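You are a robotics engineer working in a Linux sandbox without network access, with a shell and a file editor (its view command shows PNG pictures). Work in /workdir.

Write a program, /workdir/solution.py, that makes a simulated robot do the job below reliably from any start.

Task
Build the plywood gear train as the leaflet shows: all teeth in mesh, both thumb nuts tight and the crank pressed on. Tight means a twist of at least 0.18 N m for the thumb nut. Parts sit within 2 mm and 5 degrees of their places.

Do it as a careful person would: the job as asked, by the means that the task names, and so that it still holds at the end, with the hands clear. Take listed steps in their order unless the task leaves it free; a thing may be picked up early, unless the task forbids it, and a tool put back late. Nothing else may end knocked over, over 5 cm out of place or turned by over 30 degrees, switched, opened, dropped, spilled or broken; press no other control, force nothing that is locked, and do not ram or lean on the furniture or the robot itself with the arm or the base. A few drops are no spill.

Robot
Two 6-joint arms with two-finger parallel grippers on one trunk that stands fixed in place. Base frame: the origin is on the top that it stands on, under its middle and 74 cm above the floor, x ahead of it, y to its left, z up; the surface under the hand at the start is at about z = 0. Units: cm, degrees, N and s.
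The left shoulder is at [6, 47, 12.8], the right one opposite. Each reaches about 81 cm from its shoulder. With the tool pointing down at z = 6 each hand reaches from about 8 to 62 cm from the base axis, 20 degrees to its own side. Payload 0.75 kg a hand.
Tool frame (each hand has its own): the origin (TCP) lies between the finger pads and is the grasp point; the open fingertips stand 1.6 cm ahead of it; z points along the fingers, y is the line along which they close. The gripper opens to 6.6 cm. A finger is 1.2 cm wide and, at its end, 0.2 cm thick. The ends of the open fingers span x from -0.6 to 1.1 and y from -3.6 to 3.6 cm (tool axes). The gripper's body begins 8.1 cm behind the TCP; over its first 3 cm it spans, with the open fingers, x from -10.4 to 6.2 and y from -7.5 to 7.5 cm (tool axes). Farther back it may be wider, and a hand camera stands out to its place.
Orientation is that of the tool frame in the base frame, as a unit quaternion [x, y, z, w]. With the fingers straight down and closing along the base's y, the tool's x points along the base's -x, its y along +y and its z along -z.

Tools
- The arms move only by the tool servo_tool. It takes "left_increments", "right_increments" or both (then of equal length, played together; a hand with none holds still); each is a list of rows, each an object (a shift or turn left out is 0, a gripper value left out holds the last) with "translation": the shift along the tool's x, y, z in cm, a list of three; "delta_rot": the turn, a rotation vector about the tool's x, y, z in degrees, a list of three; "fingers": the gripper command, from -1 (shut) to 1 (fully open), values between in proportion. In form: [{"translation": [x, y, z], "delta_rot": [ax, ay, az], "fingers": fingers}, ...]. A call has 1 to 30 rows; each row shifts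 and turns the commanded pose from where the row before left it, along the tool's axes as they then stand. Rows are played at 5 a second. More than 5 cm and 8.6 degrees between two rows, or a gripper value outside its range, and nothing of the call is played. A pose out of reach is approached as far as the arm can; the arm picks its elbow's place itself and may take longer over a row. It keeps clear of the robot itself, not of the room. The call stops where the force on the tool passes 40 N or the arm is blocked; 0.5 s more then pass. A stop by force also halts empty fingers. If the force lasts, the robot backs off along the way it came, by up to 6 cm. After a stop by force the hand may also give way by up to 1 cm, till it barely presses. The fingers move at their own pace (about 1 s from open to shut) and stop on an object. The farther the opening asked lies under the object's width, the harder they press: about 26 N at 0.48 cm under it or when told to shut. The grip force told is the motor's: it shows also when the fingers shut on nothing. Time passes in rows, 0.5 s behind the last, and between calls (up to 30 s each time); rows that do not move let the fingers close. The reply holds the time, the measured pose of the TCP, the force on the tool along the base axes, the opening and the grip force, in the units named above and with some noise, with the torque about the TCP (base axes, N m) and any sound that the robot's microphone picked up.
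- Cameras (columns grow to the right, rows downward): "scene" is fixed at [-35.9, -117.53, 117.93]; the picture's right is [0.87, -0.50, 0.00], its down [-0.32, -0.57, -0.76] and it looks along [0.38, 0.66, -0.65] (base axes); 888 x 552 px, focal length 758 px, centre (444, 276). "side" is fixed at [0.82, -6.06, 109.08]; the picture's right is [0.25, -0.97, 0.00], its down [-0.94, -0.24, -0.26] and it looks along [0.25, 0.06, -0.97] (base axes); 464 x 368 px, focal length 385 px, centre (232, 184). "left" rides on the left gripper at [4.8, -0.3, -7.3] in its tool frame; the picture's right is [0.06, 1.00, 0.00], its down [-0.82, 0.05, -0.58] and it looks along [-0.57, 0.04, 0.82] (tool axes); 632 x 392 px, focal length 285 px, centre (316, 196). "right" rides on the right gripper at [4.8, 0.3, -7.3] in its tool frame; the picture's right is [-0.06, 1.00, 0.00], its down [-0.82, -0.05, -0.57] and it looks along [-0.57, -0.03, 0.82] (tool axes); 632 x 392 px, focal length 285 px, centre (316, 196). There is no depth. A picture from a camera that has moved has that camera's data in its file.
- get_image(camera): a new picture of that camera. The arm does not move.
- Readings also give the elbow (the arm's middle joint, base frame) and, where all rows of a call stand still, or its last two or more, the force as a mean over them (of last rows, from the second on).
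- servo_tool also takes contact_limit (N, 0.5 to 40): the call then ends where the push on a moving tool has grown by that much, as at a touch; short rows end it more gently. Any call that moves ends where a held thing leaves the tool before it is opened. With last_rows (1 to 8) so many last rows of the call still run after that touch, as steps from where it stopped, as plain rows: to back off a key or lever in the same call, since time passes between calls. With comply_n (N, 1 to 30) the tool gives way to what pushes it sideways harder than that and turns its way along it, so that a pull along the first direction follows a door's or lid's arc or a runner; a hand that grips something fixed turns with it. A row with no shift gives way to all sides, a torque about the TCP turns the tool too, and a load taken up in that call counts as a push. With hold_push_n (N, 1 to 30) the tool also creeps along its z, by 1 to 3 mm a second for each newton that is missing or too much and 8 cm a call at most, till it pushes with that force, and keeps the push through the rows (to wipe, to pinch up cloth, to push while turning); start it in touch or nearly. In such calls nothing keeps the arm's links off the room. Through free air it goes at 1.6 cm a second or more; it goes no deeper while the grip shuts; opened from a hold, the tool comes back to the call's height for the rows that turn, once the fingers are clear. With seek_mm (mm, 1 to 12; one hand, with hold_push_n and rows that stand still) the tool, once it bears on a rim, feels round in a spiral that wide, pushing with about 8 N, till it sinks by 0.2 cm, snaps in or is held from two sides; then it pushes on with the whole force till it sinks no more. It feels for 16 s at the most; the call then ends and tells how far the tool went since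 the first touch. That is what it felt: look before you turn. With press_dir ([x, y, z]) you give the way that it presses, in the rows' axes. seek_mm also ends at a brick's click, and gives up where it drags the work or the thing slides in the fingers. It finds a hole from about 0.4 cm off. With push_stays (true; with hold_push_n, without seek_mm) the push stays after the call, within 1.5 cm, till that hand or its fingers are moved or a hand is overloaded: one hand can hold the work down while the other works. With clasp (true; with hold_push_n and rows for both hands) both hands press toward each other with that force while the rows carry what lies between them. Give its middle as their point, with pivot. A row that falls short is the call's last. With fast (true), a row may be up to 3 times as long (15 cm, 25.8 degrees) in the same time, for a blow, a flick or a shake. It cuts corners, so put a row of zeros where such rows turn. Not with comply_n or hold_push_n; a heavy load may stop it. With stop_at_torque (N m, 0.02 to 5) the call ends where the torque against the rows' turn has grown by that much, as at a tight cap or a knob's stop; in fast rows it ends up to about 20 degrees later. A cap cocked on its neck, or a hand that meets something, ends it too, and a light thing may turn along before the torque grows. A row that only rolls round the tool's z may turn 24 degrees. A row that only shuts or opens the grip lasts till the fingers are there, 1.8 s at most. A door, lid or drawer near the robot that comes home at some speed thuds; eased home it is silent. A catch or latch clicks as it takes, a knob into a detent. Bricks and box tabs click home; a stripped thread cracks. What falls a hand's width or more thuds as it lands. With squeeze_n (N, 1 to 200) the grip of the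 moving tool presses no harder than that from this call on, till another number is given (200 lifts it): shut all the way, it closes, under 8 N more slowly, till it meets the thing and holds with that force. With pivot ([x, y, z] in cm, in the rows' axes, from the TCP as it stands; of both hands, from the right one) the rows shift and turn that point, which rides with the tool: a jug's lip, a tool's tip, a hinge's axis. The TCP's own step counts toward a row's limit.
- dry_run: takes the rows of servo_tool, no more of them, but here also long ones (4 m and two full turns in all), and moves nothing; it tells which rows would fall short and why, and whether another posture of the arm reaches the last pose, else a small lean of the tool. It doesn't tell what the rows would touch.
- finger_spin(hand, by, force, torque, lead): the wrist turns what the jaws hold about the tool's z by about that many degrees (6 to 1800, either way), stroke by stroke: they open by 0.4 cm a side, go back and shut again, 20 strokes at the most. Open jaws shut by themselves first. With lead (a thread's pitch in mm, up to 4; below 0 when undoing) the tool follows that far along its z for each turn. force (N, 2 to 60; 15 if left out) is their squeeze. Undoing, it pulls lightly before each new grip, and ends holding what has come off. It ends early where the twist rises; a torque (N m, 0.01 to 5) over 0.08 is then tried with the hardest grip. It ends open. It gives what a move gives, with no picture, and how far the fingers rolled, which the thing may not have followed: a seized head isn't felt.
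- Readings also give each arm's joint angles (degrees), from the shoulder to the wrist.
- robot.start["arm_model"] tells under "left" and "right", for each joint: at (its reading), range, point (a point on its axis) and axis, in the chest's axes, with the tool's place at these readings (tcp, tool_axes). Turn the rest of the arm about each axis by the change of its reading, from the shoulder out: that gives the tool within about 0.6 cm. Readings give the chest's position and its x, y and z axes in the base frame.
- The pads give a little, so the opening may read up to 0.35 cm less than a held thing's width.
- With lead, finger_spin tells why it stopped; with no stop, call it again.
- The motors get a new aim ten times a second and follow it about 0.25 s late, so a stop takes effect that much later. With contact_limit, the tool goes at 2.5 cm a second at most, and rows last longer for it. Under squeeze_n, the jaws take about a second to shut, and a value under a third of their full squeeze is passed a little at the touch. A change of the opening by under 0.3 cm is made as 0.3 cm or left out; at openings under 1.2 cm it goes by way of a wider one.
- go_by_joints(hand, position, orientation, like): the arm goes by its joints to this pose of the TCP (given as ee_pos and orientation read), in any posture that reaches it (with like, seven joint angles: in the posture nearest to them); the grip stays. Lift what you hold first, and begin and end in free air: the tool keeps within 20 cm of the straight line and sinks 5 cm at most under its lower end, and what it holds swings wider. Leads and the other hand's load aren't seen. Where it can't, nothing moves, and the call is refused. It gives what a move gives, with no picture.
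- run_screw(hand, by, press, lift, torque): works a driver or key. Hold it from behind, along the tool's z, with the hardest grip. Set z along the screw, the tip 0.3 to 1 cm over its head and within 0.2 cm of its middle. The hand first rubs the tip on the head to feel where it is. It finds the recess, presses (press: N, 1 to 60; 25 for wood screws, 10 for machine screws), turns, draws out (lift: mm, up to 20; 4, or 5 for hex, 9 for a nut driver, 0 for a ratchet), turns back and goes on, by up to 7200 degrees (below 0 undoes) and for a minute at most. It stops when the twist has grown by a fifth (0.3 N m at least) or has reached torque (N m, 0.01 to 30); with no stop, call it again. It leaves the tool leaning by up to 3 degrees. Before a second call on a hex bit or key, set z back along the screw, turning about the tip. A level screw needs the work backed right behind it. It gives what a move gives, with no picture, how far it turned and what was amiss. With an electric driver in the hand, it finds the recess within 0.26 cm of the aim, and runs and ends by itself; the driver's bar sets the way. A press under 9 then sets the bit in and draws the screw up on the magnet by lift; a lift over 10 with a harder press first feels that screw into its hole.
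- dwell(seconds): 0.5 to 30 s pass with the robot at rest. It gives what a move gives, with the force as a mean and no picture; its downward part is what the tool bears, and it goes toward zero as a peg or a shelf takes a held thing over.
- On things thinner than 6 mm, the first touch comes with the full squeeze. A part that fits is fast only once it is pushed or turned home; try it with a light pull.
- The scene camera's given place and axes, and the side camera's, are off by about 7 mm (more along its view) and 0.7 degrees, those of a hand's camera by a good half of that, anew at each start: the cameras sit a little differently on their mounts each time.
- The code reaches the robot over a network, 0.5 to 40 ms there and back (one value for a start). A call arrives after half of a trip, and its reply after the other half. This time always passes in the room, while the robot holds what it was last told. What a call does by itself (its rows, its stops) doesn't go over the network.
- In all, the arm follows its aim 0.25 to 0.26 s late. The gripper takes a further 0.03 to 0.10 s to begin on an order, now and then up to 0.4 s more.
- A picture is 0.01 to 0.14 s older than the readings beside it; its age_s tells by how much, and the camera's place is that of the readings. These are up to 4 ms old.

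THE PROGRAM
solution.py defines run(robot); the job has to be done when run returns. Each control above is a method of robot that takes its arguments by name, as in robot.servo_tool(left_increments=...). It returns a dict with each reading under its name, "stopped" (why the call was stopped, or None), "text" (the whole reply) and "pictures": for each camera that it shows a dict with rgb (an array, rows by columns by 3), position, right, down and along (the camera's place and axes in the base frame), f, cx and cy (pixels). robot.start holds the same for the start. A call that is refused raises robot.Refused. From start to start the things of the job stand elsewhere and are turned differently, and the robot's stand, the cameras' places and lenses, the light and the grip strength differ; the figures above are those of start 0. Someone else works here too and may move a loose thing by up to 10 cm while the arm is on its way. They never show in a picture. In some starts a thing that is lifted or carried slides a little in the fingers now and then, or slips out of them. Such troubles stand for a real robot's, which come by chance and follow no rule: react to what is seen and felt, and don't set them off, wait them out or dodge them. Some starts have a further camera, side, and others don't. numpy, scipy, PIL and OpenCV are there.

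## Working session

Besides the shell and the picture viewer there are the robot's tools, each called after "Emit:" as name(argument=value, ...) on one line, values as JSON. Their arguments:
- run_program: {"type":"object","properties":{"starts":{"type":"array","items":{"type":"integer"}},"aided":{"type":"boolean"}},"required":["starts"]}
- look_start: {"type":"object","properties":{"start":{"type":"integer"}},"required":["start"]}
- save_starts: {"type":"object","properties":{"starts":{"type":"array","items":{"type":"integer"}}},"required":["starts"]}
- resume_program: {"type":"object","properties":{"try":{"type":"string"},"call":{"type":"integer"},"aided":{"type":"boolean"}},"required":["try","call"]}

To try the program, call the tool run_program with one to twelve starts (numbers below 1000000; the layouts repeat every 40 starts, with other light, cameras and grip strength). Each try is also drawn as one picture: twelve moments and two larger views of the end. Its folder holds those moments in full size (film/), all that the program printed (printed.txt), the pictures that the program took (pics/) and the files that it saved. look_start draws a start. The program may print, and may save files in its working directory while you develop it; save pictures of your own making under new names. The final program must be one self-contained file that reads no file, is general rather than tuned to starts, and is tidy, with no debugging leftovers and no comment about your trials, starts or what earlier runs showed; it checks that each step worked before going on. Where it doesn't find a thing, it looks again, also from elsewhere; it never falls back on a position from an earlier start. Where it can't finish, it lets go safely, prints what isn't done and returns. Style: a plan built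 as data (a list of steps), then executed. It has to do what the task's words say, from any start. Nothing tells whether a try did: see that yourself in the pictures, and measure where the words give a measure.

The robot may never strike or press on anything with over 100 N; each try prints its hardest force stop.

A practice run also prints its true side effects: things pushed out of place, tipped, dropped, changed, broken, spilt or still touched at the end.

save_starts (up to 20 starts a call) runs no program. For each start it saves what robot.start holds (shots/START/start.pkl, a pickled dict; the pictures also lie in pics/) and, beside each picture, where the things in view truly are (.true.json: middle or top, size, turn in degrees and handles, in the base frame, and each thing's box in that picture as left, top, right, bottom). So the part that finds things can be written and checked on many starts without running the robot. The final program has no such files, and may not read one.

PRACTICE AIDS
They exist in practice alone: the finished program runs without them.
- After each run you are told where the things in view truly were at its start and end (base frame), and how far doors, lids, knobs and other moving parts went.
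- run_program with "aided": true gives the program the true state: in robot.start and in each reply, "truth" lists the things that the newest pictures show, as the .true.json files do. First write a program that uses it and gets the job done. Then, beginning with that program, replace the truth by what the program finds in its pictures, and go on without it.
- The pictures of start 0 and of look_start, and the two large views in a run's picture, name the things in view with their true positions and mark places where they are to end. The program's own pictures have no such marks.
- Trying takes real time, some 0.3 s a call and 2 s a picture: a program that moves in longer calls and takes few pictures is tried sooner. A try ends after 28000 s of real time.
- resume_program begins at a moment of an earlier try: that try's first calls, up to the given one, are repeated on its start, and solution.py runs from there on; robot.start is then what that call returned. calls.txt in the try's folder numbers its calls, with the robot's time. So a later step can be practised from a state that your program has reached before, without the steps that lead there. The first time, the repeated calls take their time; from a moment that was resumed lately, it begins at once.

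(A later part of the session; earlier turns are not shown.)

```bash
cd /workdir; cat src/p0*.py src/p1*.py
```

```text
"""Builds the plywood gear train as its leaflet shows. Units: cm, degrees, N.

The hand cameras find the plate and the parts by fitting their outlines. The same fits tell how far each
hand truly lies from its reading. Each step of PLAN takes one part, puts it on its peg and is checked by eye.
"""
import copy
from contextlib import suppress
from dataclasses import dataclass, replace
from functools import cached_property
from itertools import islice, product

import cv2
import numpy as np
from scipy.linalg import block_diag
from scipy.spatial.transform import Rotation

cv2.setNumThreads(1)


class Trouble(Exception):
    """Something did not work as it should have."""


# ---------------------------------------------------------------- geometry

X, Y, Z = np.eye(3)
DOWN = np.diag([-1.0, 1.0, -1.0])


def rot(vector):
    """Rotation matrix of a rotation vector in radians."""
    return cv2.Rodrigues(np.asarray(vector, float))[0]


def rotvec(matrix):
    """Rotation vector of a rotation matrix, in radians."""
    return Rotation.from_matrix(matrix).as_rotvec()


def turn(axis, degrees):
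    return rot(np.asarray(axis) * np.radians(degrees))


def frame(place=(0, 0, 0), axes=None):
    pose = np.eye(4)
    pose[:3, 3] = place
    if axes is not None:
        pose[:3, :3] = axes
    return pose


def spun(pose, degrees):
    return pose @ frame(axes=turn(Z, degrees))


def shifted(pose, shift):
    return frame(pose[:3, 3] + shift, pose[:3, :3])


def stance(pose):
    """1 if the z axis of a pose points up, -1 if it points down, 0 if it lies on its side."""
    return int(np.round(0.71 * pose[2, 2]))


def levelled(pose):
    """The nearest pose whose z axis is exactly vertical or horizontal."""
    axis = pose[:3, 2]
    level = stance(pose) * Z if stance(pose) else unit(axis * (1, 1, 0))
    return frame(pose[:3, 3], turn(unit(cross(axis, level)), angle_between(axis, level)) @ pose[:3, :3])


def inv(pose):
    return np.linalg.inv(pose)


def carry(pose, points):
    return np.asarray(points, float) @ pose[:3, :3].T + pose[:3, 3]


def length(vector):
    return float(np.linalg.norm(vector))


def unit(vectors):
    vectors = np.asarray(vectors, float)
    return vectors / (np.linalg.norm(vectors, axis=-1, keepdims=True) + 1e-12)


def cross(a, b):
    return a[..., [1, 2, 0]] * b[..., [2, 0, 1]] - a[..., [2, 0, 1]] * b[..., [1, 2, 0]]


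def wrap(angle, period=360.0):
    return (angle + period / 2) % period - period / 2


def heading(vector):
    return np.degrees(np.arctan2(vector[1], vector[0]))


def angle_between(a, b):
    return np.degrees(np.arccos(np.clip(a @ b, -1, 1)))


def radial(angles):
    return np.stack([np.cos(angles), np.sin(angles), np.zeros_like(angles)], -1)


def difference(pose, other):
    """Shift and rotation vector that lead from other to pose."""
    return np.r_[pose[:3, 3] - other[:3, 3], rotvec(pose[:3, :3] @ other[:3, :3].T)]


def nudged(pose, step):
    return frame(pose[:3, 3] + step[:3], rot(step[3:6]) @ pose[:3, :3])


def apart(pose, other):
    """Distance and angle between two poses."""
    step = difference(pose, other)
    return length(step[:3]), np.degrees(length(step[3:]))


def attitude(yaw, tilt=0.0):
    """Axes of a tool that points down; with tilt its fingers point forward, away from its camera."""
    return turn(Z, yaw) @ turn(Y, -tilt) @ DOWN
HOOK = []  # DEV
def DEBUG(*a): [h(*a) for h in HOOK]  # DEV
LOGS = []  # DEV
def LOG(*a): [h(*a) for h in LOGS]  # DEV
from p0_geometry import *

# ---------------------------------------------------------------- solids

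# Ranges of hue (degrees), saturation and value, with the table top as white and value 1.
COLOURS = {
    "plate": ((36, 75), (0.11, 0.36), (0.65, 9)),
    "wood": ((28, 40), (0.36, 0.60), (0.55, 9)),
    "knob": ((26, 44), (0.22, 0.56), (0.55, 9)),
    "bridge": ((30, 46), (0.28, 0.52), (0.95, 9)),
    "burnt": ((15, 38), (0.42, 1.1), (0.08, 0.80)),
    "brown": ((15, 30), (0.48, 0.72), (0.30, 1.6)),
    "orange": ((17, 32), (0.60, 1.1), (0.45, 9)),
    "yellow": ((38, 58), (0.52, 1.1), (0.40, 9)),
    "brass": ((37, 68), (0.44, 1.1), (0.35, 9)),
    "green": ((75, 135), (0.28, 1.1), (0.25, 9)),
    "blue": ((195, 235), (0.35, 1.1), (0.25, 9)),
    "red": ((-12, 12), (0.45, 1.1), (0.35, 9)),
    "black": ((-999, 999), (-1, 0.40), (-1, 0.52)),
    "table": ((-999, 999), (-1, 0.14), (0.45, 1.5)),
    "paper": ((-999, 999), (-1, 0.12), (1.3, 9)),
}
GLOSSY = ("yellow", "brass")  # colours that are washed out where they catch the light
# Edges that are told by contrast alone: the inner side is the brighter one, or either is.
BRIGHTER, EITHER = "brighter", "either"
EDGE_TYPES = list(COLOURS) + [BRIGHTER, EITHER]


def likeness(hsv, colour):
    """How well white-balanced HSV values suit a colour, from 0 to 1."""
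    hue = np.where(hsv[..., 0] > 300, hsv[..., 0] - 360, hsv[..., 0])
    result = 1.0
    for values, (low, high), soft in zip((hue, hsv[..., 1], hsv[..., 2]), COLOURS[colour], (6, 0.1, 0.2)):
        result = result * np.clip(np.minimum(values - low, high - values) / soft + 0.7, 0, 1)
    return result


def slab(values, target, low, high):
    """The stretch of the lines from values to target that lies between low and high."""
    ends = (np.array([[low], [high]]) - values) / (target - values + 1e-9)
    return np.maximum(ends.min(0), 0.0), np.minimum(ends.max(0), 1.0)


def bore_edge(middle, radius):
    out = radial(np.linspace(0, 2 * np.pi, 28, endpoint=False))
    return middle + radius * out, cross(Z, out), -out, EITHER


class Solid:
    """A piece of a body. For hiding and touching it counts as an upright cylinder, or as its box if it has one.

    Its method edges(eye) yields points, tangents, outward directions and the type of each edge seen from eye."""

    pose, box, radius, span = np.eye(4), None, 0.0, (0.0, 0.0)

    def hides(self, points, eye, margin):
        start, stop = slab(points[:, 2], eye[2], self.span[0] + 0.03, self.span[1] - 0.03)
        if self.box is None:
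            ray = (eye - points)[:, :2]
            nearest = np.clip(-np.sum(points[:, :2] * ray, 1) / (np.sum(ray * ray, 1) + 1e-9), start, stop)
            gap = np.linalg.norm(points[:, :2] + nearest[:, None] * ray, axis=1)
            return (start < stop) & (gap < self.radius + margin)
        for k in (0, 1):
            first, last = slab(points[:, k], eye[k], self.box[0, k] - margin, self.box[1, k] + margin)
            start, stop = np.maximum(start, first), np.minimum(stop, last)
        return start < stop

    def room(self, points):
        """How clear of the solid the points are. A hand keeps its height well, so room above counts fourfold."""
        if self.box is None:
            beside = np.hypot(points[:, 0], points[:, 1]) - self.radius
        else:
            beside = np.maximum(self.box[0] - points[:, :2], points[:, :2] - self.box[1]).max(1)
        return np.maximum(beside, np.maximum(4 * (points[:, 2] - self.span[1]), self.span[0] - points[:, 2]))


class Lathe(Solid):
    """A convex turned solid; its profile lists (radius, height) from the bottom up."""

    def __init__(self, profile, colour, at=(0, 0), bore=0.0, top=None):
        self.profile, self.colour, self.bore, self.top = np.array(profile, float), colour, bore, top
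        self.pose = frame((*at, 0))
        self.radius = self.profile[:, 0].max()
        self.span = self.profile[0, 1], self.profile[-1, 1]
        self.points = self.radius * radial(np.radians(np.arange(0, 360, 30)))

    def edges(self, eye):
        rise = np.diff(self.profile, axis=0)
        normals = np.vstack([[0, -1], unit(np.c_[rise[:, 1], -rise[:, 0]]), [0, 1]])
        for i, (radius, height) in enumerate(self.profile):
            out = radial(np.linspace(0, 2 * np.pi, int(16 + 24 * radius), endpoint=False))
            points, along = radius * out + height * Z, cross(Z, out)
            below, above = (n[0] * out + n[1] * Z for n in normals[i:i + 2])
            sees_below, sees_above = (np.sum(n * (eye - points), 1) > 0 for n in (below, above))
            rim = sees_below != sees_above
            yield points[rim], along[rim], (below + above)[rim], self.colour
            if self.top and i == len(rise):
                crease = sees_below & sees_above
                yield points[crease], along[crease], out[crease], self.top
        distance, bearing = np.hypot(*eye[:2]) + 1e-9, np.arctan2(eye[1], eye[0])
        for (radius, height), (wider, higher), (n_out, n_up) in zip(self.profile, rise, normals[1:]):
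            cosine = (radius - n_up * (eye[2] - height) / n_out) / distance
            if abs(cosine) < 1:
                count = max(1, int(higher / 0.16))
                share = ((np.arange(count) + 0.5) / count)[:, None]
                for out in radial(bearing + np.arccos(cosine) * np.array([-1, 1])):
                    along = np.tile(wider * out + higher * Z, (count, 1))
                    yield radius * out + height * Z + share * along, along, np.tile(out, (count, 1)), self.colour
        if self.bore and not self.span[0] < eye[2] < self.span[1]:
            yield bore_edge((0, 0, self.span[int(eye[2] > self.span[1])]), self.bore)


class Prism(Solid):
    """A flat solid; its outline runs anticlockwise and its bores are (x, y, radius)."""

    def __init__(self, outline, span, colour, side, bores=(), spacing=0.3, crease=None, rounding=0.0):
        outline = np.c_[np.array(outline, float), np.zeros(len(outline))]
        self.span, self.colour, self.side, self.bores = span, colour, side, bores
        self.crease, self.rounding = crease, rounding
        self.radius = np.linalg.norm(outline, axis=1).max()
        if not 0.9 < np.ptp(outline[:, 0]) / np.ptp(outline[:, 1]) < 1.1:
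            self.box = np.array([outline.min(0)[:2], outline.max(0)[:2]])
        points, along = [], []
        for a, b in zip(outline, np.roll(outline, -1, axis=0)):
            count = max(1, int(length(b - a) / spacing))
            points += [a + (b - a) * (k + 0.5) / count for k in range(count)]
            along += [unit(b - a)] * count
        self.points, self.along = np.array(points), np.array(along)
        self.out = cross(self.along, Z)

    def edges(self, eye):
        front = np.sum(self.out * (eye - self.points), 1) > 0
        for height, face in zip(self.span, (-Z, Z)):
            seen = (eye[2] - height) * face[2] > 0
            points, along, out = (values[front != seen] for values in (self.points + height * Z, self.along, self.out))
            if self.rounding:
                normal = unit(cross(along, eye - points))
                normal *= np.sign(np.sum(normal * (out + face), 1))[:, None]
                points = points + self.rounding * (normal - out - face)
            yield points, along, out + face, self.colour if seen else self.side
            if seen:
                yield self.points[front] + height * Z, self.along[front], self.out[front], self.crease
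                yield from (bore_edge((x, y, height), radius) for x, y, radius in self.bores)


class Lines(Solid):
    """Bare edges, each given as (start, end, outward direction, number of points)."""

    def __init__(self, lines, colour):
        self.lines, self.colour = lines, colour

    def edges(self, eye):
        for start, end, out, count in self.lines:
            points = np.linspace(start, end, count + 2)[1:-1]
            yield points, np.tile(end - start, (count, 1)), np.tile(out, (count, 1)), self.colour


def placed(body, pose):
    return [(solid, pose @ solid.pose) for solid in body]


def hidden(points, eye, solids, margin):
    """For each placed solid, which of the points it hides from the eye."""
    backs = [inv(pose) for _, pose in solids]
    return np.array([solid.hides(carry(back, points), carry(back, eye), margin)
                     for (solid, _), back in zip(solids, backs)], bool).reshape(len(solids), len(points))


# ---------------------------------------------------------------- pictures

def balanced(rgb, white):
    """A white-balanced picture. Channels that are overexposed are made up as they are on pale wood."""
    red, green, blue = cv2.split(rgb.astype(np.float32) / np.float32(white))
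    lost = np.clip((rgb.astype(np.float32) - 245) / 8, 0, 1)
    green += lost[..., 1] * np.maximum(1.19 * blue - green, 0) * (blue < green)
    red += lost[..., 0] * np.maximum(1.08 * green - red, 0)
    return cv2.GaussianBlur(cv2.merge([red, green, blue]), (0, 0), 0.6)


class View:
    """A white-balanced picture. Its pose places the camera in the frame that the fits use."""

    def __init__(self, picture, white, pose):
        self.rgb, self.ceiling = balanced(picture["rgb"], white), 255 / white[1]
        self.f, self.centre = picture["f"], np.array([picture["cx"], picture["cy"]]) - 0.5
        self.pose = pose
        self.clear = np.zeros(self.rgb.shape[:2], np.uint8)
        self.clear[2:-2, 2:-2] = 1

    @property
    def eye(self):
        return self.pose[:3, 3]

    def seen_from(self, pose):
        other = copy.copy(self)
        other.pose = pose
        return other

    def pixels(self, points):
        local = carry(inv(self.pose), points)
        return self.centre + self.f * local[..., :2] / np.maximum(local[..., 2:], 0.2)

    def on_level(self, pixel, height):
        ray = self.pose[:3, :3] @ np.r_[(pixel - self.centre) / self.f, 1]
        return self.eye + ray * (height - self.eye[2]) / min(ray[2], -0.05)

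    def cover(self, points):
        """Leaves out the part of the picture that the hull of the points takes up."""
        hull = cv2.convexHull(np.round(self.pixels(points)).astype(np.int32))
        cv2.fillConvexPoly(self.clear, hull, 0)
        cv2.polylines(self.clear, [hull], True, 0, 2)

    def shows(self, pixels):
        spots = np.clip(np.round(pixels).astype(int), 0, np.array(self.clear.shape[::-1]) - 1)
        return self.clear[spots[..., 1], spots[..., 0]] > 0

    def colours(self, pixels):
        pixels = np.float32(pixels)
        return cv2.remap(self.rgb, pixels[..., 0], pixels[..., 1], cv2.INTER_LINEAR, borderMode=cv2.BORDER_REPLICATE)

    def glare(self, rgb, colour):
        """How far values are so overexposed that they could stand for a colour, from 0 to 1."""
        return np.clip(15 * rgb[..., 1] / self.ceiling - 13.4, 0, 1) * (colour in GLOSSY)

    def vote(self, points, colour):
        """For a grid of points: up to 0.6 where it has the colour, down to -0.4 where not, 0 where unseen."""
        pixels = self.pixels(points)
        rgb = self.colours(pixels)
        like = np.maximum(likeness(cv2.cvtColor(rgb, cv2.COLOR_RGB2HSV), colour), self.glare(rgb, colour))
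        return (like - 0.4) * self.shows(pixels)

    def blobs(self, colour):
        """Middle pixel and area of each patch of a colour, without and with the glare that adjoins it."""
        like, found = likeness(cv2.cvtColor(self.rgb, cv2.COLOR_RGB2HSV), colour), {}
        for values in (like, np.maximum(like, self.glare(self.rgb, colour))):
            mask = cv2.morphologyEx(np.uint8(values > 0.5), cv2.MORPH_CLOSE, np.ones((3, 3), np.uint8)) & self.clear
            mask = cv2.morphologyEx(mask, cv2.MORPH_OPEN, np.ones((2, 2), np.uint8))
            _, _, stats, middles = cv2.connectedComponentsWithStats(mask)
            found.update((tuple(middle), area) for middle, area in zip(middles[1:], stats[1:, 4]) if area > 12)
        return [(np.array(middle) - 0.5, area) for middle, area in found.items()]

    def edge_strength(self, pixels, normals, types, reach):
        """Along each normal: how much each offset looks like an edge of its type, and where that edge is."""
        offsets = np.arange(-reach - 3, reach + 4)
        spots = pixels[:, None] + offsets[None, :, None] * normals[:, None]
        rgb = self.colours(spots)
        hsv, light = cv2.cvtColor(rgb, cv2.COLOR_RGB2HSV), rgb.mean(2)
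        slope = np.linalg.norm(rgb[:, 2:] - rgb[:, :-2], axis=2)
        before, peak, after = slope[:, 1:-3], slope[:, 2:-2], slope[:, 3:-1]
        inner, outer = slice(1, -5), slice(5, -1)
        suits = np.ones_like(peak)
        for index in np.unique(types):
            rows, name = types == index, EDGE_TYPES[index]
            if name in COLOURS:
                like = likeness(hsv[rows], name)
                inside = np.max([like[:, inner], like[:, :-6], self.glare(rgb[rows, :-6], name)], axis=0)
                suits[rows] = inside * (1 - 0.75 * np.minimum(like[:, outer], like[:, 6:]))
            elif name == BRIGHTER:
                suits[rows] = np.clip(4 * (light[rows, inner] / (light[rows, outer] + 0.02) - 1.03), 0, 1)
        contrast = peak / (light[:, 3:-3] + 0.25)
        clear = self.shows(spots)
        strength = suits * contrast / (contrast + 0.15) * (contrast > 0.04) * (clear[:, inner] & clear[:, outer])
        strength *= (peak >= before) & (peak > after) & (peak >= 0.8 * np.maximum(slope[:, :-4], slope[:, 4:]))
        shift = np.clip(0.5 * (after - before) / (2 * peak - before - after + 1e-6), -0.5, 0.5)
        return strength, offsets[3:-3] + shift

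    def outline(self, solids, blockers):
        """The visible edge points of placed solids, their outward normals and types, and whose they are."""
        chunks = [np.zeros((0, 11))]
        for owner, (solid, pose) in enumerate(solids):
            for points, along, out, name in solid.edges(carry(inv(pose), self.eye)):
                if name is None:
                    continue
                tags = np.tile([EDGE_TYPES.index(name), owner], (len(points), 1))
                chunks.append(np.hstack([carry(pose, points), along @ pose[:3, :3].T, out @ pose[:3, :3].T, tags]))
        table = np.vstack(chunks)
        table = table[self.shows(self.pixels(table[:, :3]))]
        starts = table[:, :3] + 0.12 * unit(self.eye - table[:, :3])
        others = table[:, 10] != np.arange(len(solids))[:, None]
        behind = np.vstack([hidden(starts, self.eye, solids, 0.05) & others, hidden(starts, self.eye, blockers, 0.15)])
        table = table[~behind.any(0)]
        normals = unit(cross(table[:, 3:6], table[:, :3] - self.eye))
        normals *= np.sign(np.sum(normals * table[:, 6:9], 1))[:, None]
        return table[:, :3], normals, table[:, 9].astype(int), table[:, 10].astype(int)


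class Fit:
    """Fits the pose of a model to the edges in a view.

    The model is a list of (body, pose in the model, spins): a body that spins may turn about its own z.
    slack is how far the guess may be off: three shifts in cm and three turns in degrees.
    support is the share of the visible outline that lies on edges, count the number of its points that do."""

    def __init__(self, view, model, guess, slack, reaches=(12, 6, 3), blockers=()):
        self.view, self.model, self.pose, self.blockers = view, model, guess, blockers
        self.spins, self.covariance = np.zeros(len(model)), np.eye(6)
        slack = np.r_[slack[:3], np.radians([*slack[3:], *(4 if spins else 0.001 for _, _, spins in model)])]
        for reach in reaches:
            self.improve(guess, slack, reach)

    @property
    def merit(self):
        return self.count * self.support

    def improve(self, guess, slack, reach):
        view = self.view
        poses = [spun(self.pose @ pose, np.degrees(spin)) for (_, pose, _), spin in zip(self.model, self.spins)]
        solids = [item for (body, _, _), pose in zip(self.model, poses) for item in placed(body, pose)]
        points, normals, types, owners = view.outline(solids, self.blockers)
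        self.support, self.count = 0.0, 0
        if len(points) < 8:
            return
        owners = np.array([k for k, (body, _, _) in enumerate(self.model) for _ in body])[owners]
        rows, across = np.arange(len(points)), (normals @ view.pose[:3, :3])[:, :2]
        scale = view.f / carry(inv(view.pose), points)[:, 2] / np.linalg.norm(across, axis=1)
        pixels, across = view.pixels(points), unit(across)
        strength, offsets = view.edge_strength(pixels, across, types, reach)
        jacobian, axes = np.zeros((len(points), len(slack))), np.array(poses)[owners]
        jacobian[:, :3], jacobian[:, 3:6] = normals, cross(points - self.pose[:3, 3], normals)
        jacobian[rows, 6 + owners] = np.sum(cross(axes[:, :3, 2], points - axes[:, :3, 3]) * normals, 1)
        jacobian *= scale[:, None]
        drift, step = np.r_[difference(self.pose, guess), self.spins], np.zeros(len(slack))
        for width in np.geomspace(0.7 * reach, max(0.18 * reach, 0.6), 6):
            votes = strength * np.exp(-0.5 * ((offsets - (jacobian @ step)[:, None]) / width) ** 2)
            best = votes.argmax(1)
            weighted = jacobian.T * votes[rows, best] / max(width, 1.0) ** 2
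            information = weighted @ jacobian + np.diag(slack ** -2.0)
            step = np.linalg.solve(information, weighted @ offsets[rows, best] - drift / slack ** 2)
        self.pose, self.spins = nudged(self.pose, step), self.spins + step[6:]
        self.covariance = np.linalg.inv(information)[:6, :6]
        hits = (strength[rows, best] > 0.12) & (np.abs(offsets[rows, best] - jacobian @ step) < 1.2)
        self.count, self.support = int(hits.sum()), float(hits.mean())
        self.debug = pixels + across * (jacobian @ step)[:, None], hits  # DEV


def fit_body(view, body, guess, slack, reaches=(12, 6, 3), blockers=()):
    return Fit(view, [(body, np.eye(4), False)], guess, slack, reaches, blockers)


def find_patch(views, colour, level, depth, width, but=()):
    """The level rectangle that best covers a colour and has none of it just before it, or None.

    What lies near the placed solids of but is left out."""
    along, across = np.meshgrid(np.arange(0, 66, 0.5), np.arange(-55, 55, 0.5), indexing="ij")
    grid = np.stack([along, across, np.full_like(along, level)], -1)
    rows, columns = int(2 * depth), int(2 * width)
    kernel = np.vstack([-np.ones((6, columns)), np.ones((rows, columns)), np.zeros((6, columns))])
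    best, found = 0.15 * rows * columns, None
    for yaw in range(-21, 22, 3):
        points = grid @ turn(Z, yaw).T
        votes = np.float32(np.clip(sum(view.vote(points, colour) for view in views), -0.5, 1))
        for solid, pose in but:
            votes[solid.room(carry(inv(pose), points.reshape(-1, 3))).reshape(votes.shape) < 4] = -0.5
        scores = cv2.filter2D(votes, -1, kernel, borderType=cv2.BORDER_CONSTANT)
        if scores.max() > best:
            best, found = scores.max(), frame(points.reshape(-1, 3)[scores.argmax()], turn(Z, yaw))
    return found
```

```bash
cd /workdir; cat src/p2*.py; cat src/build.py
```

```text
from p1_vision import *

# ---------------------------------------------------------------- the kit

# The plate's frame lies on its top at the middle axle, x away from the robot. Pegs are (x, y, height of the tip).
PLATE_TOP = 1.8
AXLES = {"left axle": (0, 6.0, 5.1), "middle axle": (0, 0, 5.1), "right axle": (0, -5.6, 5.1),
         "front axle": (-5.889, 2.6, 2.6)}
STUDS = {"left stud": (0, 11.7, 5.75), "right stud": (0, -10.7, 5.75)}
PEGS = {**AXLES, **STUDS, "shaft": (-5.889, 2.6, 4.3), "studs": (0, 0.5, 5.9)}


def rod(radius, low, high, colour, **more):
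    return Lathe([(radius, low), (radius, high)], colour, **more)


def block(x_range, y_range, z_range, colour=None, **more):
    (near, far), (right, left) = x_range, y_range
    return Prism([(near, right), (far, right), (far, left), (near, left)], z_range, colour, None, **more)


def half_round(x, y, radius, facing):
    return list((x, y) + radius * radial(np.radians(facing + np.linspace(-90, 90, 7)))[:, :2])


def wheel(teeth, span, colour, crease, **more):
    flank = [(0.2 * teeth - 0.47, 0.30), (0.2 * teeth, 0.285), (0.2 * teeth + 0.38, 0.10)]
    tooth = [(radius, -half, 0) for radius, half in flank] + [(radius, half, 0) for radius, half in flank[::-1]]
    outline = [(turn(Z, 360 * k / teeth) @ corner)[:2] for k in range(teeth) for corner in tooth]
    return Prism(outline, span, colour, "burnt", crease=crease, **more)


def double_gear(colour):
    return [wheel(20, (0, 0.6), colour, colour), wheel(10, (0.6, 1.8), BRIGHTER, colour, bores=[(0, 0, 0.415)])]


def bridge_body():
    corners = [(0.3 * x, 11.5 * y) + 0.9 * radial(np.radians(start + np.linspace(0, 90, 5)))[:, :2]
               for x, y, start in ((1, 1, 0), (-1, 1, 90), (-1, -1, 180), (1, -1, 270))]
    rings = {"yellow": 5.5, "green": -0.5, "red": -6.1}
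    bores = [(0, 11.2, 0.32), (0, -11.2, 0.32)] + [(0, y, 0.42) for y in rings.values()]
    return [Prism(np.vstack(corners), (0, 0.6), "bridge", "burnt", bores=bores, crease="bridge"),
            *(rod(0.93, 0.6, 0.605, colour, at=(0, y)) for colour, y in rings.items())]


def nut_body():
    corners = 1.4 * radial(np.radians(np.arange(15, 360, 30)))[:, :2]
    return [Prism(corners, (0.4, 1.3), "brass", EITHER, bores=[(0, 0, 0.32)], spacing=0.17, crease=EITHER),
            rod(0.8, 0, 0.4, EITHER, bore=0.32)]


def crank_body():
    return [rod(1.2, 0, 1.2, "orange", bore=0.61),
            Prism([(0.9, 0.8), (0.9, -0.8), *half_round(2.7, 0, 0.8, 0)], (0, 0.6), EITHER, "burnt", spacing=0.15),
            rod(0.49, 0.6, 1.17, "knob", at=(2.7, 0)),
            Lathe([(0.49, 1.17), (0.8, 1.7), (0.8, 2.77), (0.6, 2.98)], "knob", at=(2.7, 0))]


PLATE = [block((-10.2, 5.19), (-13, 14), (-PLATE_TOP, 0), "plate", rounding=0.2),
         *(Lathe([(0.4, 0), (0.4, tip - 0.32), (0.2, tip)], "wood", at=(x, y)) for x, y, tip in AXLES.values()),
         *(rod(0.29, 0, tip, EITHER, at=(x, y)) for x, y, tip in STUDS.values())]
PLATE_TABS = [block((-4, -1), (-15.8, 16.8), (-PLATE_TOP, -1))]
BRIDGE_REST = [block((-1.5, 1.5), span, (-1.4, top)) for span, top in
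               (((-7.5, 7.5), -0.9), ((-7.5, -5.5), 0), ((5.5, 7.5), 0))]
LEAFLET = [block((0.45 * height, 20), (-22, 22), (0, height + 3)) for height in range(0, 27, 3)]
UPRIGHT = np.eye(4)
FULL_OPENING = 6.6


@dataclass
class Pinch:
    """A way to hold a part."""
    width: float          # between the pads
    heights: tuple        # the lowest and the highest at which they hold it, above what it lies on
    yaws: tuple = tuple(range(0, 360, 15))  # ways the hand may face that hold it alike, from its x or its fallen bore
    at: tuple = (0, 0, 0)                   # the middle of the grip, in the part's frame
    stance: int = 1                         # in which the part is taken so
    across: float = 0.28                    # the middle of the grip along the tool's x
    flips: bool = False                     # whether the part's lower end becomes its top
    cost: float = 0                         # by how much it is worse than the best way

    @property
    def opening(self):
        """With which the hand comes and goes."""
        return min(self.width + 1.5, FULL_OPENING)


@dataclass(eq=False)
class Kind:
    """A kind of part. Its frame lies on its underside, in its bore."""
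    name: str
    body: list
    marks: list                # (colour, point); the first is the middle of the patch by which it is found
    patch: float               # area of that patch, cm2
    pinches: list
    period: float = 0          # turn after which it looks the same; 0 if it is round
    rests: tuple = (UPRIGHT,)  # ways it may lie on a level top
    spills: tuple = ()         # further ways in which it may come to rest after a fall
    reversible: bool = False   # whether its two ends are alike
    bores: tuple = ((0, 0, 0),)  # that go onto the pegs first

    @property
    def radius(self):
        return max(solid.radius + length(solid.pose[:2, 3]) for solid in self.body)

    @property
    def height(self):
        return max(solid.span[1] for solid in self.body)

    @property
    def end_for_end(self):
        return frame(self.height * Z, turn(Y, 180))

    @cached_property
    def points(self):
        return np.vstack([carry(solid.pose, solid.points[::1 + len(solid.points) // 40] + height * Z)
                          for solid in self.body for height in solid.span])


def disc_marks(colour, radius):
    return [(colour, (0, 0, 0.8))] + [(name, distance * out + 0.5 * Z) for out in radial(np.arange(16) * np.pi / 8)
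                                      for name, distance in ((colour, radius), ("table", radius + 1.3))]


def on_its_side(radius, roll=0):
    return frame((0, 0, radius), turn(X, 90) @ turn(Z, roll))


def fallen(width, low, yaws, at, flips=False):
    """Pinches for a part that lies on its side."""
    return [Pinch(width, (low, low + 1.8), (yaw,), at, stance=0, flips=flips) for yaw in yaws]


def tube_kind(name, height, bore, colour, patch, lowest):
    middle, end = Z * height / 2, Z * min(0.8, 0.35 * height)
    pinches = [Pinch(2.0, (lowest, height)), *fallen(height, 0.25, (90, 270), middle),
               *fallen(2.0, 0.25, (0, 180), 2 * middle - end), *fallen(2.0, 0.25, (0, 180), end, flips=True)]
    return Kind(name, [rod(1.0, 0, height, colour, bore=bore, top=BRIGHTER)], [(colour, middle)], patch, pinches,
                spills=(on_its_side(1),), reversible=True)


BY_TEETH, BY_HUB = Pinch(4.55, (0.85, 1.8), tuple(range(0, 360, 36))), Pinch(2.2, (0.85, 1.8))
BY_FLATS = Pinch(2.75, (0.3, 1.3), tuple(range(0, 360, 30)), across=0)  # a nut has to lie on the wrist's axis
KINDS = {kind.name: kind for kind in (
    tube_kind("short spacer", 1.1, 0.416, "brown", 3.2, 0.25),
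    tube_kind("tall spacer", 2.2, 0.416, "brown", 4.2, 0.7),
    tube_kind("pillar", 4.1, 0.33, "black", 6.0, 2.95),
    Kind("yellow gear", double_gear("yellow"), disc_marks("yellow", 3.4), 42, [BY_TEETH], 36),
    Kind("green gear", double_gear("green"), disc_marks("green", 3.4), 42, [BY_TEETH], 36),
    Kind("red gear", [wheel(18, (0, 0.6), "red", "red"), rod(1.1, 0.6, 1.8, None, bore=0.415)],
         disc_marks("red", 3.0), 38, [BY_HUB], 20),
    Kind("blue gear", [wheel(14, (0, 0.6), "blue", "blue"), rod(1.1, 0.6, 3.05, None),
                       Lathe([(0.61, 3.05), (0.61, 3.97), (0.43, 4.3)], EITHER)],
         disc_marks("blue", 2.2), 22, [replace(BY_HUB, heights=(1.3, 2.8))], 360 / 14),
    Kind("bridge", bridge_body(), [("green", (0, -0.5, 0.6)), ("yellow", (0.65, 5.5, 0.6)), ("red", (0.65, -6.1, 0.6)),
                                   ("bridge", (0, 9, 0.6)), ("bridge", (0, -9, 0.6))], 2.0,
         [Pinch(2.4, (-0.35, 0.6), (yaw,), (0, y, 0), cost=abs(y) / 3)
          for yaw in (90, 270) for y in (0, -2.8, 2.8, -9.3, 9.3)],
         360, (frame((0, 0, 1.4)),), (frame((0, 0, 0.7)), UPRIGHT), bores=((0, 11.2, 0), (0, -11.2, 0))),
    Kind("thumb nut", nut_body(), [("brass", (0, 0, 0.9))], 6.0,
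         [BY_FLATS, replace(BY_FLATS, heights=(0.12, 0.9), stance=-1, across=0.28),
          *fallen(2.75, 0.55, (0, 180), (0, 0, 0.9))],
         30, spills=(on_its_side(1.35), frame((0, 0, 1.3), turn(X, 180)))),
    Kind("crank", crank_body(), [("orange", (0, 0, 0.6)), ("orange", (-0.8, 0, 0.6)), ("burnt", (1.9, 0, 0.2)),
                                 ("burnt", (3.1, 0, 0.2)), ("knob", (2.7, 0, 2.7)), ("knob", (2.7, 0, 1.9))], 3.5,
         [*(Pinch(2.4, (0.2, 1.2), (yaw + skew,), cost=abs(skew) / 6) for yaw in (0, 180) for skew in (0, -18, 18)),
          *fallen(4.7, 0.2, (0, 180), (1.15, 0, 1.05)), *fallen(1.2, 0.2, (90, 270), (0, 0, 0.6)),
          *(Pinch(4.7, (2.25, 3), (yaw,), (1.15, 0, 0), stance=-1) for yaw in (90, 270))],
         360, (on_its_side(1.2, -8), on_its_side(1.2, 188), UPRIGHT), (frame((0, 0, 1.62), turn(Y, 208)),)),
)}


@dataclass(eq=False)
class Part:
    kind: Kind
    pose: np.ndarray
    trust: float = 0.0

    @property
    def solids(self):
        return placed(self.kind.body, self.pose)

    @property
    def upright(self):
        return stance(self.pose) == 1

    @property
    def lean(self):
        """The motion that has tipped it out of its level pose, if it is clearly propped up."""
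        level = levelled(self.pose)
        return self.pose @ inv(level) if apart(self.pose, level)[1] > 6 else np.eye(4)

    @property
    def floor(self):
        """The height of what it lies on."""
        return carry(self.lean @ levelled(self.pose), self.kind.points)[:, 2].min()

    @property
    def pinches(self):
        return [pinch for pinch in self.kind.pinches if pinch.stance == stance(self.pose)]

    def lies_like(self, other):
        return apart(self.pose, other.pose)[0] < 2 and angle_between(self.pose[:3, 2], other.pose[:3, 2]) < 30

    def hold_in(self, tool, pinch):
        """Its pose in a hand that takes it. Upside down, it counts as having its x along the fingers' closing line."""
        hold = inv(tool) @ self.lean @ levelled(self.pose)
        hold = shifted(hold, -Y * carry(hold, pinch.at)[1]) @ (self.kind.end_for_end if pinch.flips else UPRIGHT)
        spins = np.arange(0, 180, self.kind.period) if pinch.stance < 0 else (0,)
        return max((spun(hold, spin) for spin in spins), key=lambda other: abs(other[1, 0]))
import sys,re
args=sys.argv[1:]; final='final' in args
files=[a for a in args if a.endswith('.py')]
import glob,os
os.chdir('/workdir/src')
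base=sorted(f for f in glob.glob('p[0-8]_*.py'))
out=[]
for f in base+files+([] if final else ['hooks.py']):
    t=open(f).read()
    t=re.sub(r'^from p\d_\w+ import \*\n\n?','',t,flags=re.M)
    if final: t=''.join(l for l in t.splitlines(True) if '# DEV' not in l)
    out.append(t.strip('\n'))
open('/workdir/solution.py','w').write('\n\n\n'.join(out)+'\n')
print(sum(t.count('\n') for t in out),'lines')
```

```bash
cd /workdir; cat src/p3*.py
```

```text
from p2_kit import *

# ---------------------------------------------------------------- the arms

UPPER_ARM, FOREARM, HAND = 30.59, 30.0, 20.0
WORTH_REVERSING = np.radians([0.2, 0.2, 0.25, 0, 0, 0.2])  # least motion for which a joint is turned back
FINGERTIP = np.array([0.28, 0, 1.62])
FINGER_EDGES = (((0.77, 0.22, 1.62), (1.35, 1.39, -1.2), (1, 1, 1), 12),
                ((-0.2, -0.01, 1.62), (-1.75, 0.42, -2.7), (0, -1, 0), 16),
                ((0.77, 0, 1.62), (-0.2, -0.01, 1.62), (0, -1, 0), 6))
FINGER_HULLS = ([(0.77, 0, 1.62), (0.77, 0.22, 1.62), (-0.2, 0, 1.62), (2.0, 2.7, -4.3), (-2.6, 0.65, -5),
                 (-2, 6, -4.3), (2.0, 0.5, -4.3)],
                [(2.9, 0.5, -4.6), (2.9, 3.2, -4.6), (-2.6, 0.65, -5), (-2, 9, -5)])
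# The robot's trunk and shoulders, and the room round them that the arms keep clear of by themselves.
FIXTURES, BODY_ROOM = ([(rod(*size, None), frame((x, y, 0))) for x, y, *size in posts] for posts in (
    [(0, 0, 4.6, 0, 8), (0, 0, 3, 0, 90), (6, 47, 10, 0, 2), (6, -47, 10, 0, 2), (6, 47, 6, 0, 14), (6, -47, 6, 0, 14)],
    [(0, 0, 5.9, 0, 7), (0, 0, 4.6, 12, 18), (6, 47, 9.6, 3, 12), (6, -47, 9.6, 3, 12)]))


def on_fingers(points, opening):
    """Points given from one pad's plane, for each of the two fingers."""
    return [(np.array(points, float) + (0, opening / 2, 0)) * (1, side, 1) for side in (1, -1)]


def hand_points(opening):
    """Points on the outside of the hand, with room to spare round its body."""
    finger = [(0.28 + x * (0.5 + 0.33 * back), y * (0.25 + 0.45 * back), 1.62 - back)
              for back in (0, 0.8, 1.7, 2.7, 3.8, 5, 6.3) for x in (-1, 0, 1) for y in (0, 1)]
    rail = [(x, y, -7.2) for x in (-3.5, 0, 3.5) for y in np.linspace(-8, 8, 9)]
    housings = [(x, y, z) for x in (-11, -8.5, -6, 5, 6.8) for y in (-3.5, -1.2, 1.2, 3.5) for z in (-7.4, -11.5)]
    wrist = [(x, y, z) for x in (-4, 4) for y in (-4, 4) for z in (-16, -21)]
    return np.vstack([*on_fingers(finger, opening), rail, housings, wrist])


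def camera_pose(picture):
    axes = np.array([picture["right"], picture["down"], picture["along"]]).T
    return frame(picture["position"], Rotation.from_matrix(axes).as_matrix())


class Posture:
    """How an arm stands, elbow up, to hold its tool at a pose."""

    def __init__(self, shoulder, pose):
        tip, pointing = pose[:3, 3], pose[:3, 2]
        wrist = tip - HAND * pointing
        line = wrist - shoulder
        self.span, self.radius, self.bearing = length(line), length(line[:2]), heading(line)
        side = unit(cross(Z, line))
        cosine = (UPPER_ARM ** 2 + self.span ** 2 - FOREARM ** 2) / (2 * UPPER_ARM * self.span)
        elbow = shoulder + UPPER_ARM * rot(-side * np.arccos(min(cosine, 0.999))) @ unit(line)
        forearm = unit(wrist - elbow)
        hinge = unit(cross(forearm, pointing))
        axes = np.array([Z, side, side, forearm, hinge, pointing])
        pivots = np.array([shoulder, shoulder, elbow, wrist, wrist, wrist])
        self.jacobian = np.vstack([cross(axes, tip - pivots).T, axes.T])
        self.wrist_axes = np.array([cross(hinge, pointing), hinge, pointing]).T
        self.bend, self.twist = angle_between(forearm, pointing), angle_between(hinge, side)
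        self.roll = heading(self.wrist_axes.T @ pose[:3, 0])
        # By so much friction holds each joint behind its aim; at the shoulder it grows with the load.
        self.play = np.radians([0.26, 0.14 + 0.012 * self.radius, 0.42, 0.08, 0.08, 0.22])

    def joint_motion(self, pose, start):
        return np.linalg.solve(self.jacobian, difference(pose, start))

    def possible(self, margin=1.0):
        """Whether the arm can stand so. A plan keeps a margin that is not needed when it is carried out."""
        lengths = self.span - 16, 59.2 - self.span, self.radius - 9
        angles = self.bend - 18, 124 - self.bend, 76 - self.twist, 162 - abs(self.roll), 155 - abs(self.bearing)
        return min(lengths) > 0.8 * margin and min(angles) > 5 * margin


class Misreading:
    """Learns how far a hand truly lies from its reading: a Gaussian process over what its camera has told."""

    FIXED = np.r_[[0.4] * 3, np.radians([3] * 3), [0.4] * 3, np.radians(1)]
    LOCAL = np.r_[[0.2] * 3, np.radians([0.6] * 3)]
    NOISE = np.r_[[0.02] * 3, np.radians([0.08, 0.08, 0.3])]

    def __init__(self, shoulder):
        self.shoulder, self.samples = shoulder, []

    def describe(self, pose):
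        """What errors fixed in the wrist and in the room do at a pose, and where the pose lies among others."""
        posture, basis = Posture(self.shoulder, pose), np.zeros((6, 10))
        basis[:3, :3] = basis[3:, 3:6] = posture.wrist_axes
        basis[:3, 6:9], basis[:, 9] = np.eye(3), np.r_[cross(Z, pose[:3, 3] - 30 * X), Z]
        return basis * self.FIXED, np.r_[pose[:3, 3] / 25, pose[:3, 2] / 0.6, posture.roll / 200]

    def kernel(self, some, others):
        (bases, spots), (other_bases, other_spots) = (map(np.array, zip(*items)) for items in (some, others))
        near = np.exp(-0.5 * np.sum((spots[:, None] - other_spots) ** 2, 2))
        return np.vstack(bases) @ np.vstack(other_bases).T + np.kron(near, np.diag(self.LOCAL ** 2))

    def learn(self, reading, true, covariance):
        noise = 2 * covariance + np.diag(self.NOISE ** 2)
        self.samples = self.samples[-60:] + [(self.describe(reading), difference(true, reading), noise)]
        self.known, errors, noises = zip(*self.samples)
        spread = self.kernel(self.known, self.known) + block_diag(*noises)
        self.weights = np.linalg.solve(spread, np.concatenate(errors))

    def at(self, pose):
        return self.kernel([self.describe(pose)], self.known) @ self.weights if self.samples else np.zeros(6)


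class Arm:
    """One arm with its hand and camera. Poses are true ones unless they are called readings."""

    def __init__(self, robot, side):
        self.robot, self.side, self.sign = robot, side, 1 if side == "left" else -1
        self.shoulder = np.array([6, 47 * self.sign, 12.8])
        self.misreading = Misreading(self.shoulder)
        self.heard = ""
        self.note(robot.start)
        self.aim, self.aim_known = self.reading, False  # what the motors were last told
        self.mount = inv(self.reading) @ camera_pose(robot.start["pictures"][side])
        self.white = np.ones(3)
        self.held, self.hold = None, None  # the part in the hand, and its pose in the tool's frame
        self.shunned = []                  # grips that have failed

    def note(self, reply):
        side = self.side
        self.reading = frame(reply[side + "_ee_pos"], Rotation.from_quat(reply[side + "_orientation"]).as_matrix())
        self.opening, self.force = reply[side + "_width"], np.array(reply[side + "_contact_force"])
        self.torque = -np.dot(reply[side + "_moment"], self.reading[:3, 2])
        self.heard += reply.get("heard", "")
        self.fell_short = "out of reach" in reply["text"]
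        return reply

    @property
    def pose(self):
        return self.true_pose(self.reading)

    @property
    def posture(self):
        return Posture(self.shoulder, self.reading)

    def true_pose(self, reading):
        return nudged(reading, self.misreading.at(reading))

    def reading_for(self, pose):
        return nudged(pose, -self.misreading.at(nudged(pose, -self.misreading.at(pose))))

    def polar(self, pose):
        """A pose as bearing and distance from the shoulder, height, lean and roll."""
        offset = pose[:3, 3] - self.shoulder
        axes = turn(Z, -heading(offset)) @ pose[:3, :3] @ DOWN
        lean = unit(cross(Z, axes[:, 2])) * np.radians(angle_between(Z, axes[:, 2]))
        return np.r_[heading(offset), length(offset[:2]), offset[2], lean[:2], heading(rot(-lean) @ axes[:, 0])]

    def from_polar(self, values):
        bearing, distance, height, lean_x, lean_y, roll = values
        facing = turn(Z, bearing)
        axes = facing @ rot((lean_x, lean_y, 0)) @ turn(Z, roll) @ DOWN
        return frame(self.shoulder + facing @ (distance, 0, height), axes)

    def route(self, start, goal, step=3.6):
        """The poses on the way from start to goal, swinging about the shoulder, a row apart."""
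        a, b = self.polar(start), self.polar(goal)
        change = np.abs(b - a)
        way = length([np.radians(change[0]) * max(a[1], b[1]), change[1], change[2]])
        turning = length([abs(b[0] + b[5] - a[0] - a[5]), np.degrees(length(change[3:5]))])
        count = int(max(way / step, turning / 6.6, change[0] / 6.6)) + 1
        return [self.from_polar(values) for values in np.linspace(a, b, count + 1)[1:]]

    def play(self, rows, **options):
        """Plays rows. Returns why they were stopped, if they were."""
        reply = self.note(self.robot.servo_tool(**{self.side + "_increments": rows}, **options))
        if reply["stopped"] or "hold_push_n" in options or self.fell_short:
            self.aim, self.aim_known = self.reading, False
        return reply["stopped"] or ""

    def lead(self, aims, step, opening=None):
        """Takes the motors' aim through poses, in rows of at most so many cm."""
        rows = []
        for aim in aims:
            change = difference(aim, self.aim)
            count = int(max(length(change[:3]) / step, np.degrees(length(change[3:])) / min(2.5 * step, 8))) + 1
            for _ in range(count):
                before, self.aim = self.aim, nudged(self.aim, change / count)
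                row = inv(before) @ self.aim
                rows.append({"translation": row[:3, 3].tolist(), "delta_rot": np.degrees(rotvec(row[:3, :3])).tolist()})
        if opening is not None:
            rows[0].update(finger_row(opening))
        for first in range(0, len(rows), 30):
            stopped = self.play(rows[first:first + 30])
            if stopped:
                raise Trouble(f"the {self.side} arm was stopped: {stopped}")
            if self.fell_short and max(np.divide(apart(self.reading, aims[-1]), (2, 8))) > 1:
                raise Trouble(f"the {self.side} arm cannot get where it is to go")

    def move(self, *poses, step=3.6, opening=None):
        """Goes through poses and comes to rest at the last, aiming ahead by what friction holds the joints back."""
        readings, aims = [self.reading], []
        for pose in poses:
            readings += self.route(readings[-1], self.reading_for(pose), step)
        lag = self.posture.joint_motion(self.aim, self.reading)
        for last, reading in zip(readings, readings[1:]):
            posture = Posture(self.shoulder, reading)
            motion = posture.joint_motion(reading, last)
            lag = np.clip(np.where(np.abs(motion) > 0.001, np.sign(motion), lag), -posture.play, posture.play)
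            aims.append(nudged(reading, posture.jacobian @ lag))
        self.lead(aims + aims[-1:] * int(step > 1.2), 4.8, opening)
        if apart(readings[0], readings[-1])[0] > (8 if self.aim_known else 1.8):
            self.aim, self.aim_known = nudged(self.reading, posture.jacobian @ (0.8 * lag)), True

    def shift(self, vector, step=1.0):
        self.move(shifted(self.pose, vector), step=step)

    def roll(self, degrees, per_row=23.0, **options):
        """Turns the last joint alone. Returns why it was stopped, if it was."""
        count, self.aim = int(abs(degrees) / per_row) + 1, spun(self.aim, degrees)
        return self.play([{"delta_rot": [0, 0, degrees / count]}] * count, **options)

    def push(self, newtons, rocking=0, **options):
        """Presses straight down, rocking about the vertical by so many degrees either way."""
        down, ways = -self.pose[2, :3], [0, 0] + [1] * 5 + [-1] * 10 + [1] * 5 + [0] * 3 if rocking else [0] * 10
        rows = [{"delta_rot": (rocking / 5 * way * down).tolist()} for way in ways]
        self.play(rows, hold_push_n=newtons, press_dir=down.tolist(), **options)

    def inch(self, pose, point):
        """A small step that brings a point of the tool to where a pose would put it.

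        The big joints have much play. Where one would have to turn back by little, the wrist does its part."""
        posture, goal = self.posture, self.reading_for(pose)
        motion, lag = (posture.joint_motion(other, self.reading) for other in (goal, self.aim))
        used = (motion * lag > 0.4 * np.abs(motion) * posture.play) | (np.abs(motion) >= WORTH_REVERSING)
        effect = posture.jacobian.copy()
        effect[:3] += cross(effect[3:].T, self.reading[:3, :3] @ point).T
        effect *= np.array([[30], [30], [6], [90], [90], [150]])
        motion, wanted = np.zeros(6), effect @ motion
        motion[used] = 0.9 * np.linalg.lstsq(effect[:, used], wanted, rcond=None)[0]
        way, most = np.sign(motion) * (np.abs(motion) > 0.0005), posture.play + np.radians(0.5)
        lag = np.clip(np.where(way, way * np.maximum(way * lag, posture.play), lag), -most, most)
        self.lead([nudged(self.reading, posture.jacobian @ joints) for joints in (lag, lag + motion)], 1.5)

    def error(self, pose, points, upward):
        """How far points that ride with the tool lie from where a pose would put them, with a weight for height."""
        return np.linalg.norm((carry(pose, points) - carry(self.pose, points)) * (1, 1, upward), axis=1).max()

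    def settle(self, pose, points, near, upward=0.3):
        """Corrects the free hand's pose till the points lie near their places, asking less with each try.

        Returns how far off they stay."""
        if max(np.divide(apart(pose, self.pose), (1.2, 5))) > 1:
            self.move(pose, step=0.6)
        for allowed in near * np.linspace(1, 2.5, 7):
            LOG('  settle', round(self.error(pose, points, upward), 3), difference(self.pose, pose) * [1, 1, 1, 57, 57, 57])  # DEV
            if self.error(pose, points, upward) < allowed:
                break
            before, posture = self.reading, self.posture
            self.inch(pose, np.mean(points, axis=0))
            # A joint that has just moved trails its aim by its play.
            motion, lag = posture.joint_motion(self.reading, before), posture.joint_motion(self.aim, self.reading)
            lag = np.where(np.abs(motion) > 0.0015, np.sign(motion) * posture.play, lag)
            self.aim = nudged(self.reading, posture.jacobian @ lag)
        return self.error(pose, points, upward)

    def relax(self):
        """Takes the motors' aim to where the hand is, so that it neither presses nor creeps."""
        self.lead([self.reading], 0.5)

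    def set_fingers(self, opening):
        self.play([finger_row(opening)])

    def photograph(self):
        picture = self.robot.get_image(camera=self.side)["pictures"][self.side]
        return Shot(picture, self.reading, self.opening)

    def view_of(self, shot):
        tool = self.true_pose(shot.reading)
        view = View(shot.picture, self.white, tool @ self.mount)
        for hull in FINGER_HULLS:
            for points in on_fingers(hull, shot.opening):
                view.cover(carry(tool, points))
        return view

    def refit_hold(self, shot):
        """Sees how the part lies in the hand, also after it has slid. Returns whether it is there."""
        view, body = self.view_of(shot).seen_from(self.mount), self.held.kind.body
        fit = fit_body(view, body, self.hold, [0.3, 0.08, 0.25, 1, 3, 3], (16, 8, 4, 3))
        if fit.support < 0.7:
            slides = [frame(FINGERTIP + (x, 0, z), turn(Y, tilt)) @ frame(-FINGERTIP)
                      for x, z, tilt in product((-0.4, 0, 0.4), (0, 0.5), (-12, 0, 12))]
            fits = [fit_body(view, body, slide @ self.hold, [0.3, 0.08, 0.3, 1, 6, 4], (12, 6, 3)) for slide in slides]
            fit = max(fit, *fits, key=lambda other: other.support + 0.08 * (other is fit))
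        DEBUG("hold", view, fit, None)  # DEV
        LOG('  hold', fit.count, round(fit.support, 2), difference(fit.pose, self.hold) * [1, 1, 1, 57, 57, 57])  # DEV
        if fit.support > 0.5:
            self.hold = fit.pose
        return fit.support > 0.5

    def calibrate(self, shots):
        """Takes the camera's white from the table top, and its place on the hand from the fingers' edges."""
        table = np.array([[(x, y, 0) for x in range(8, 50)] for y in range(-40, 40)], float)
        greys = []
        for view in map(self.view_of, shots):
            pixels = view.pixels(table)
            greys.append(view.colours(pixels)[view.shows(pixels)])
        self.white = self.white * np.median(np.vstack(greys), axis=0)
        at_camera, fits = frame(self.mount[:3, 3]), []
        for shot in shots:
            lines = [(start, end, np.multiply(out, (1, side, 1)), count) for *ends, out, count in FINGER_EDGES
                     for (start, end), side in zip(on_fingers(ends, shot.opening), (1, -1))]
            fits.append(Fit(View(shot.picture, self.white, self.mount), [([Lines(lines, "black")], inv(at_camera), False)],
                            at_camera, [0.5, 0.5, 0.5, 0.25, 0.25, 0.25], (40, 22, 10, 4, 3)))
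        best = max(fit.support for fit in fits)
        if best < 0.6:
            raise Trouble(f"the {self.side} camera does not show its fingers")
        step = np.median([difference(fit.pose, at_camera) for fit in fits if fit.support > best - 0.1], axis=0)
        self.mount = at_camera @ inv(nudged(at_camera, step)) @ self.mount


@dataclass
class Shot:
    picture: dict
    reading: np.ndarray
    opening: float


def finger_row(opening):
    return {"fingers": float(np.clip(2 * opening / FULL_OPENING - 1, -1, 1))}
```

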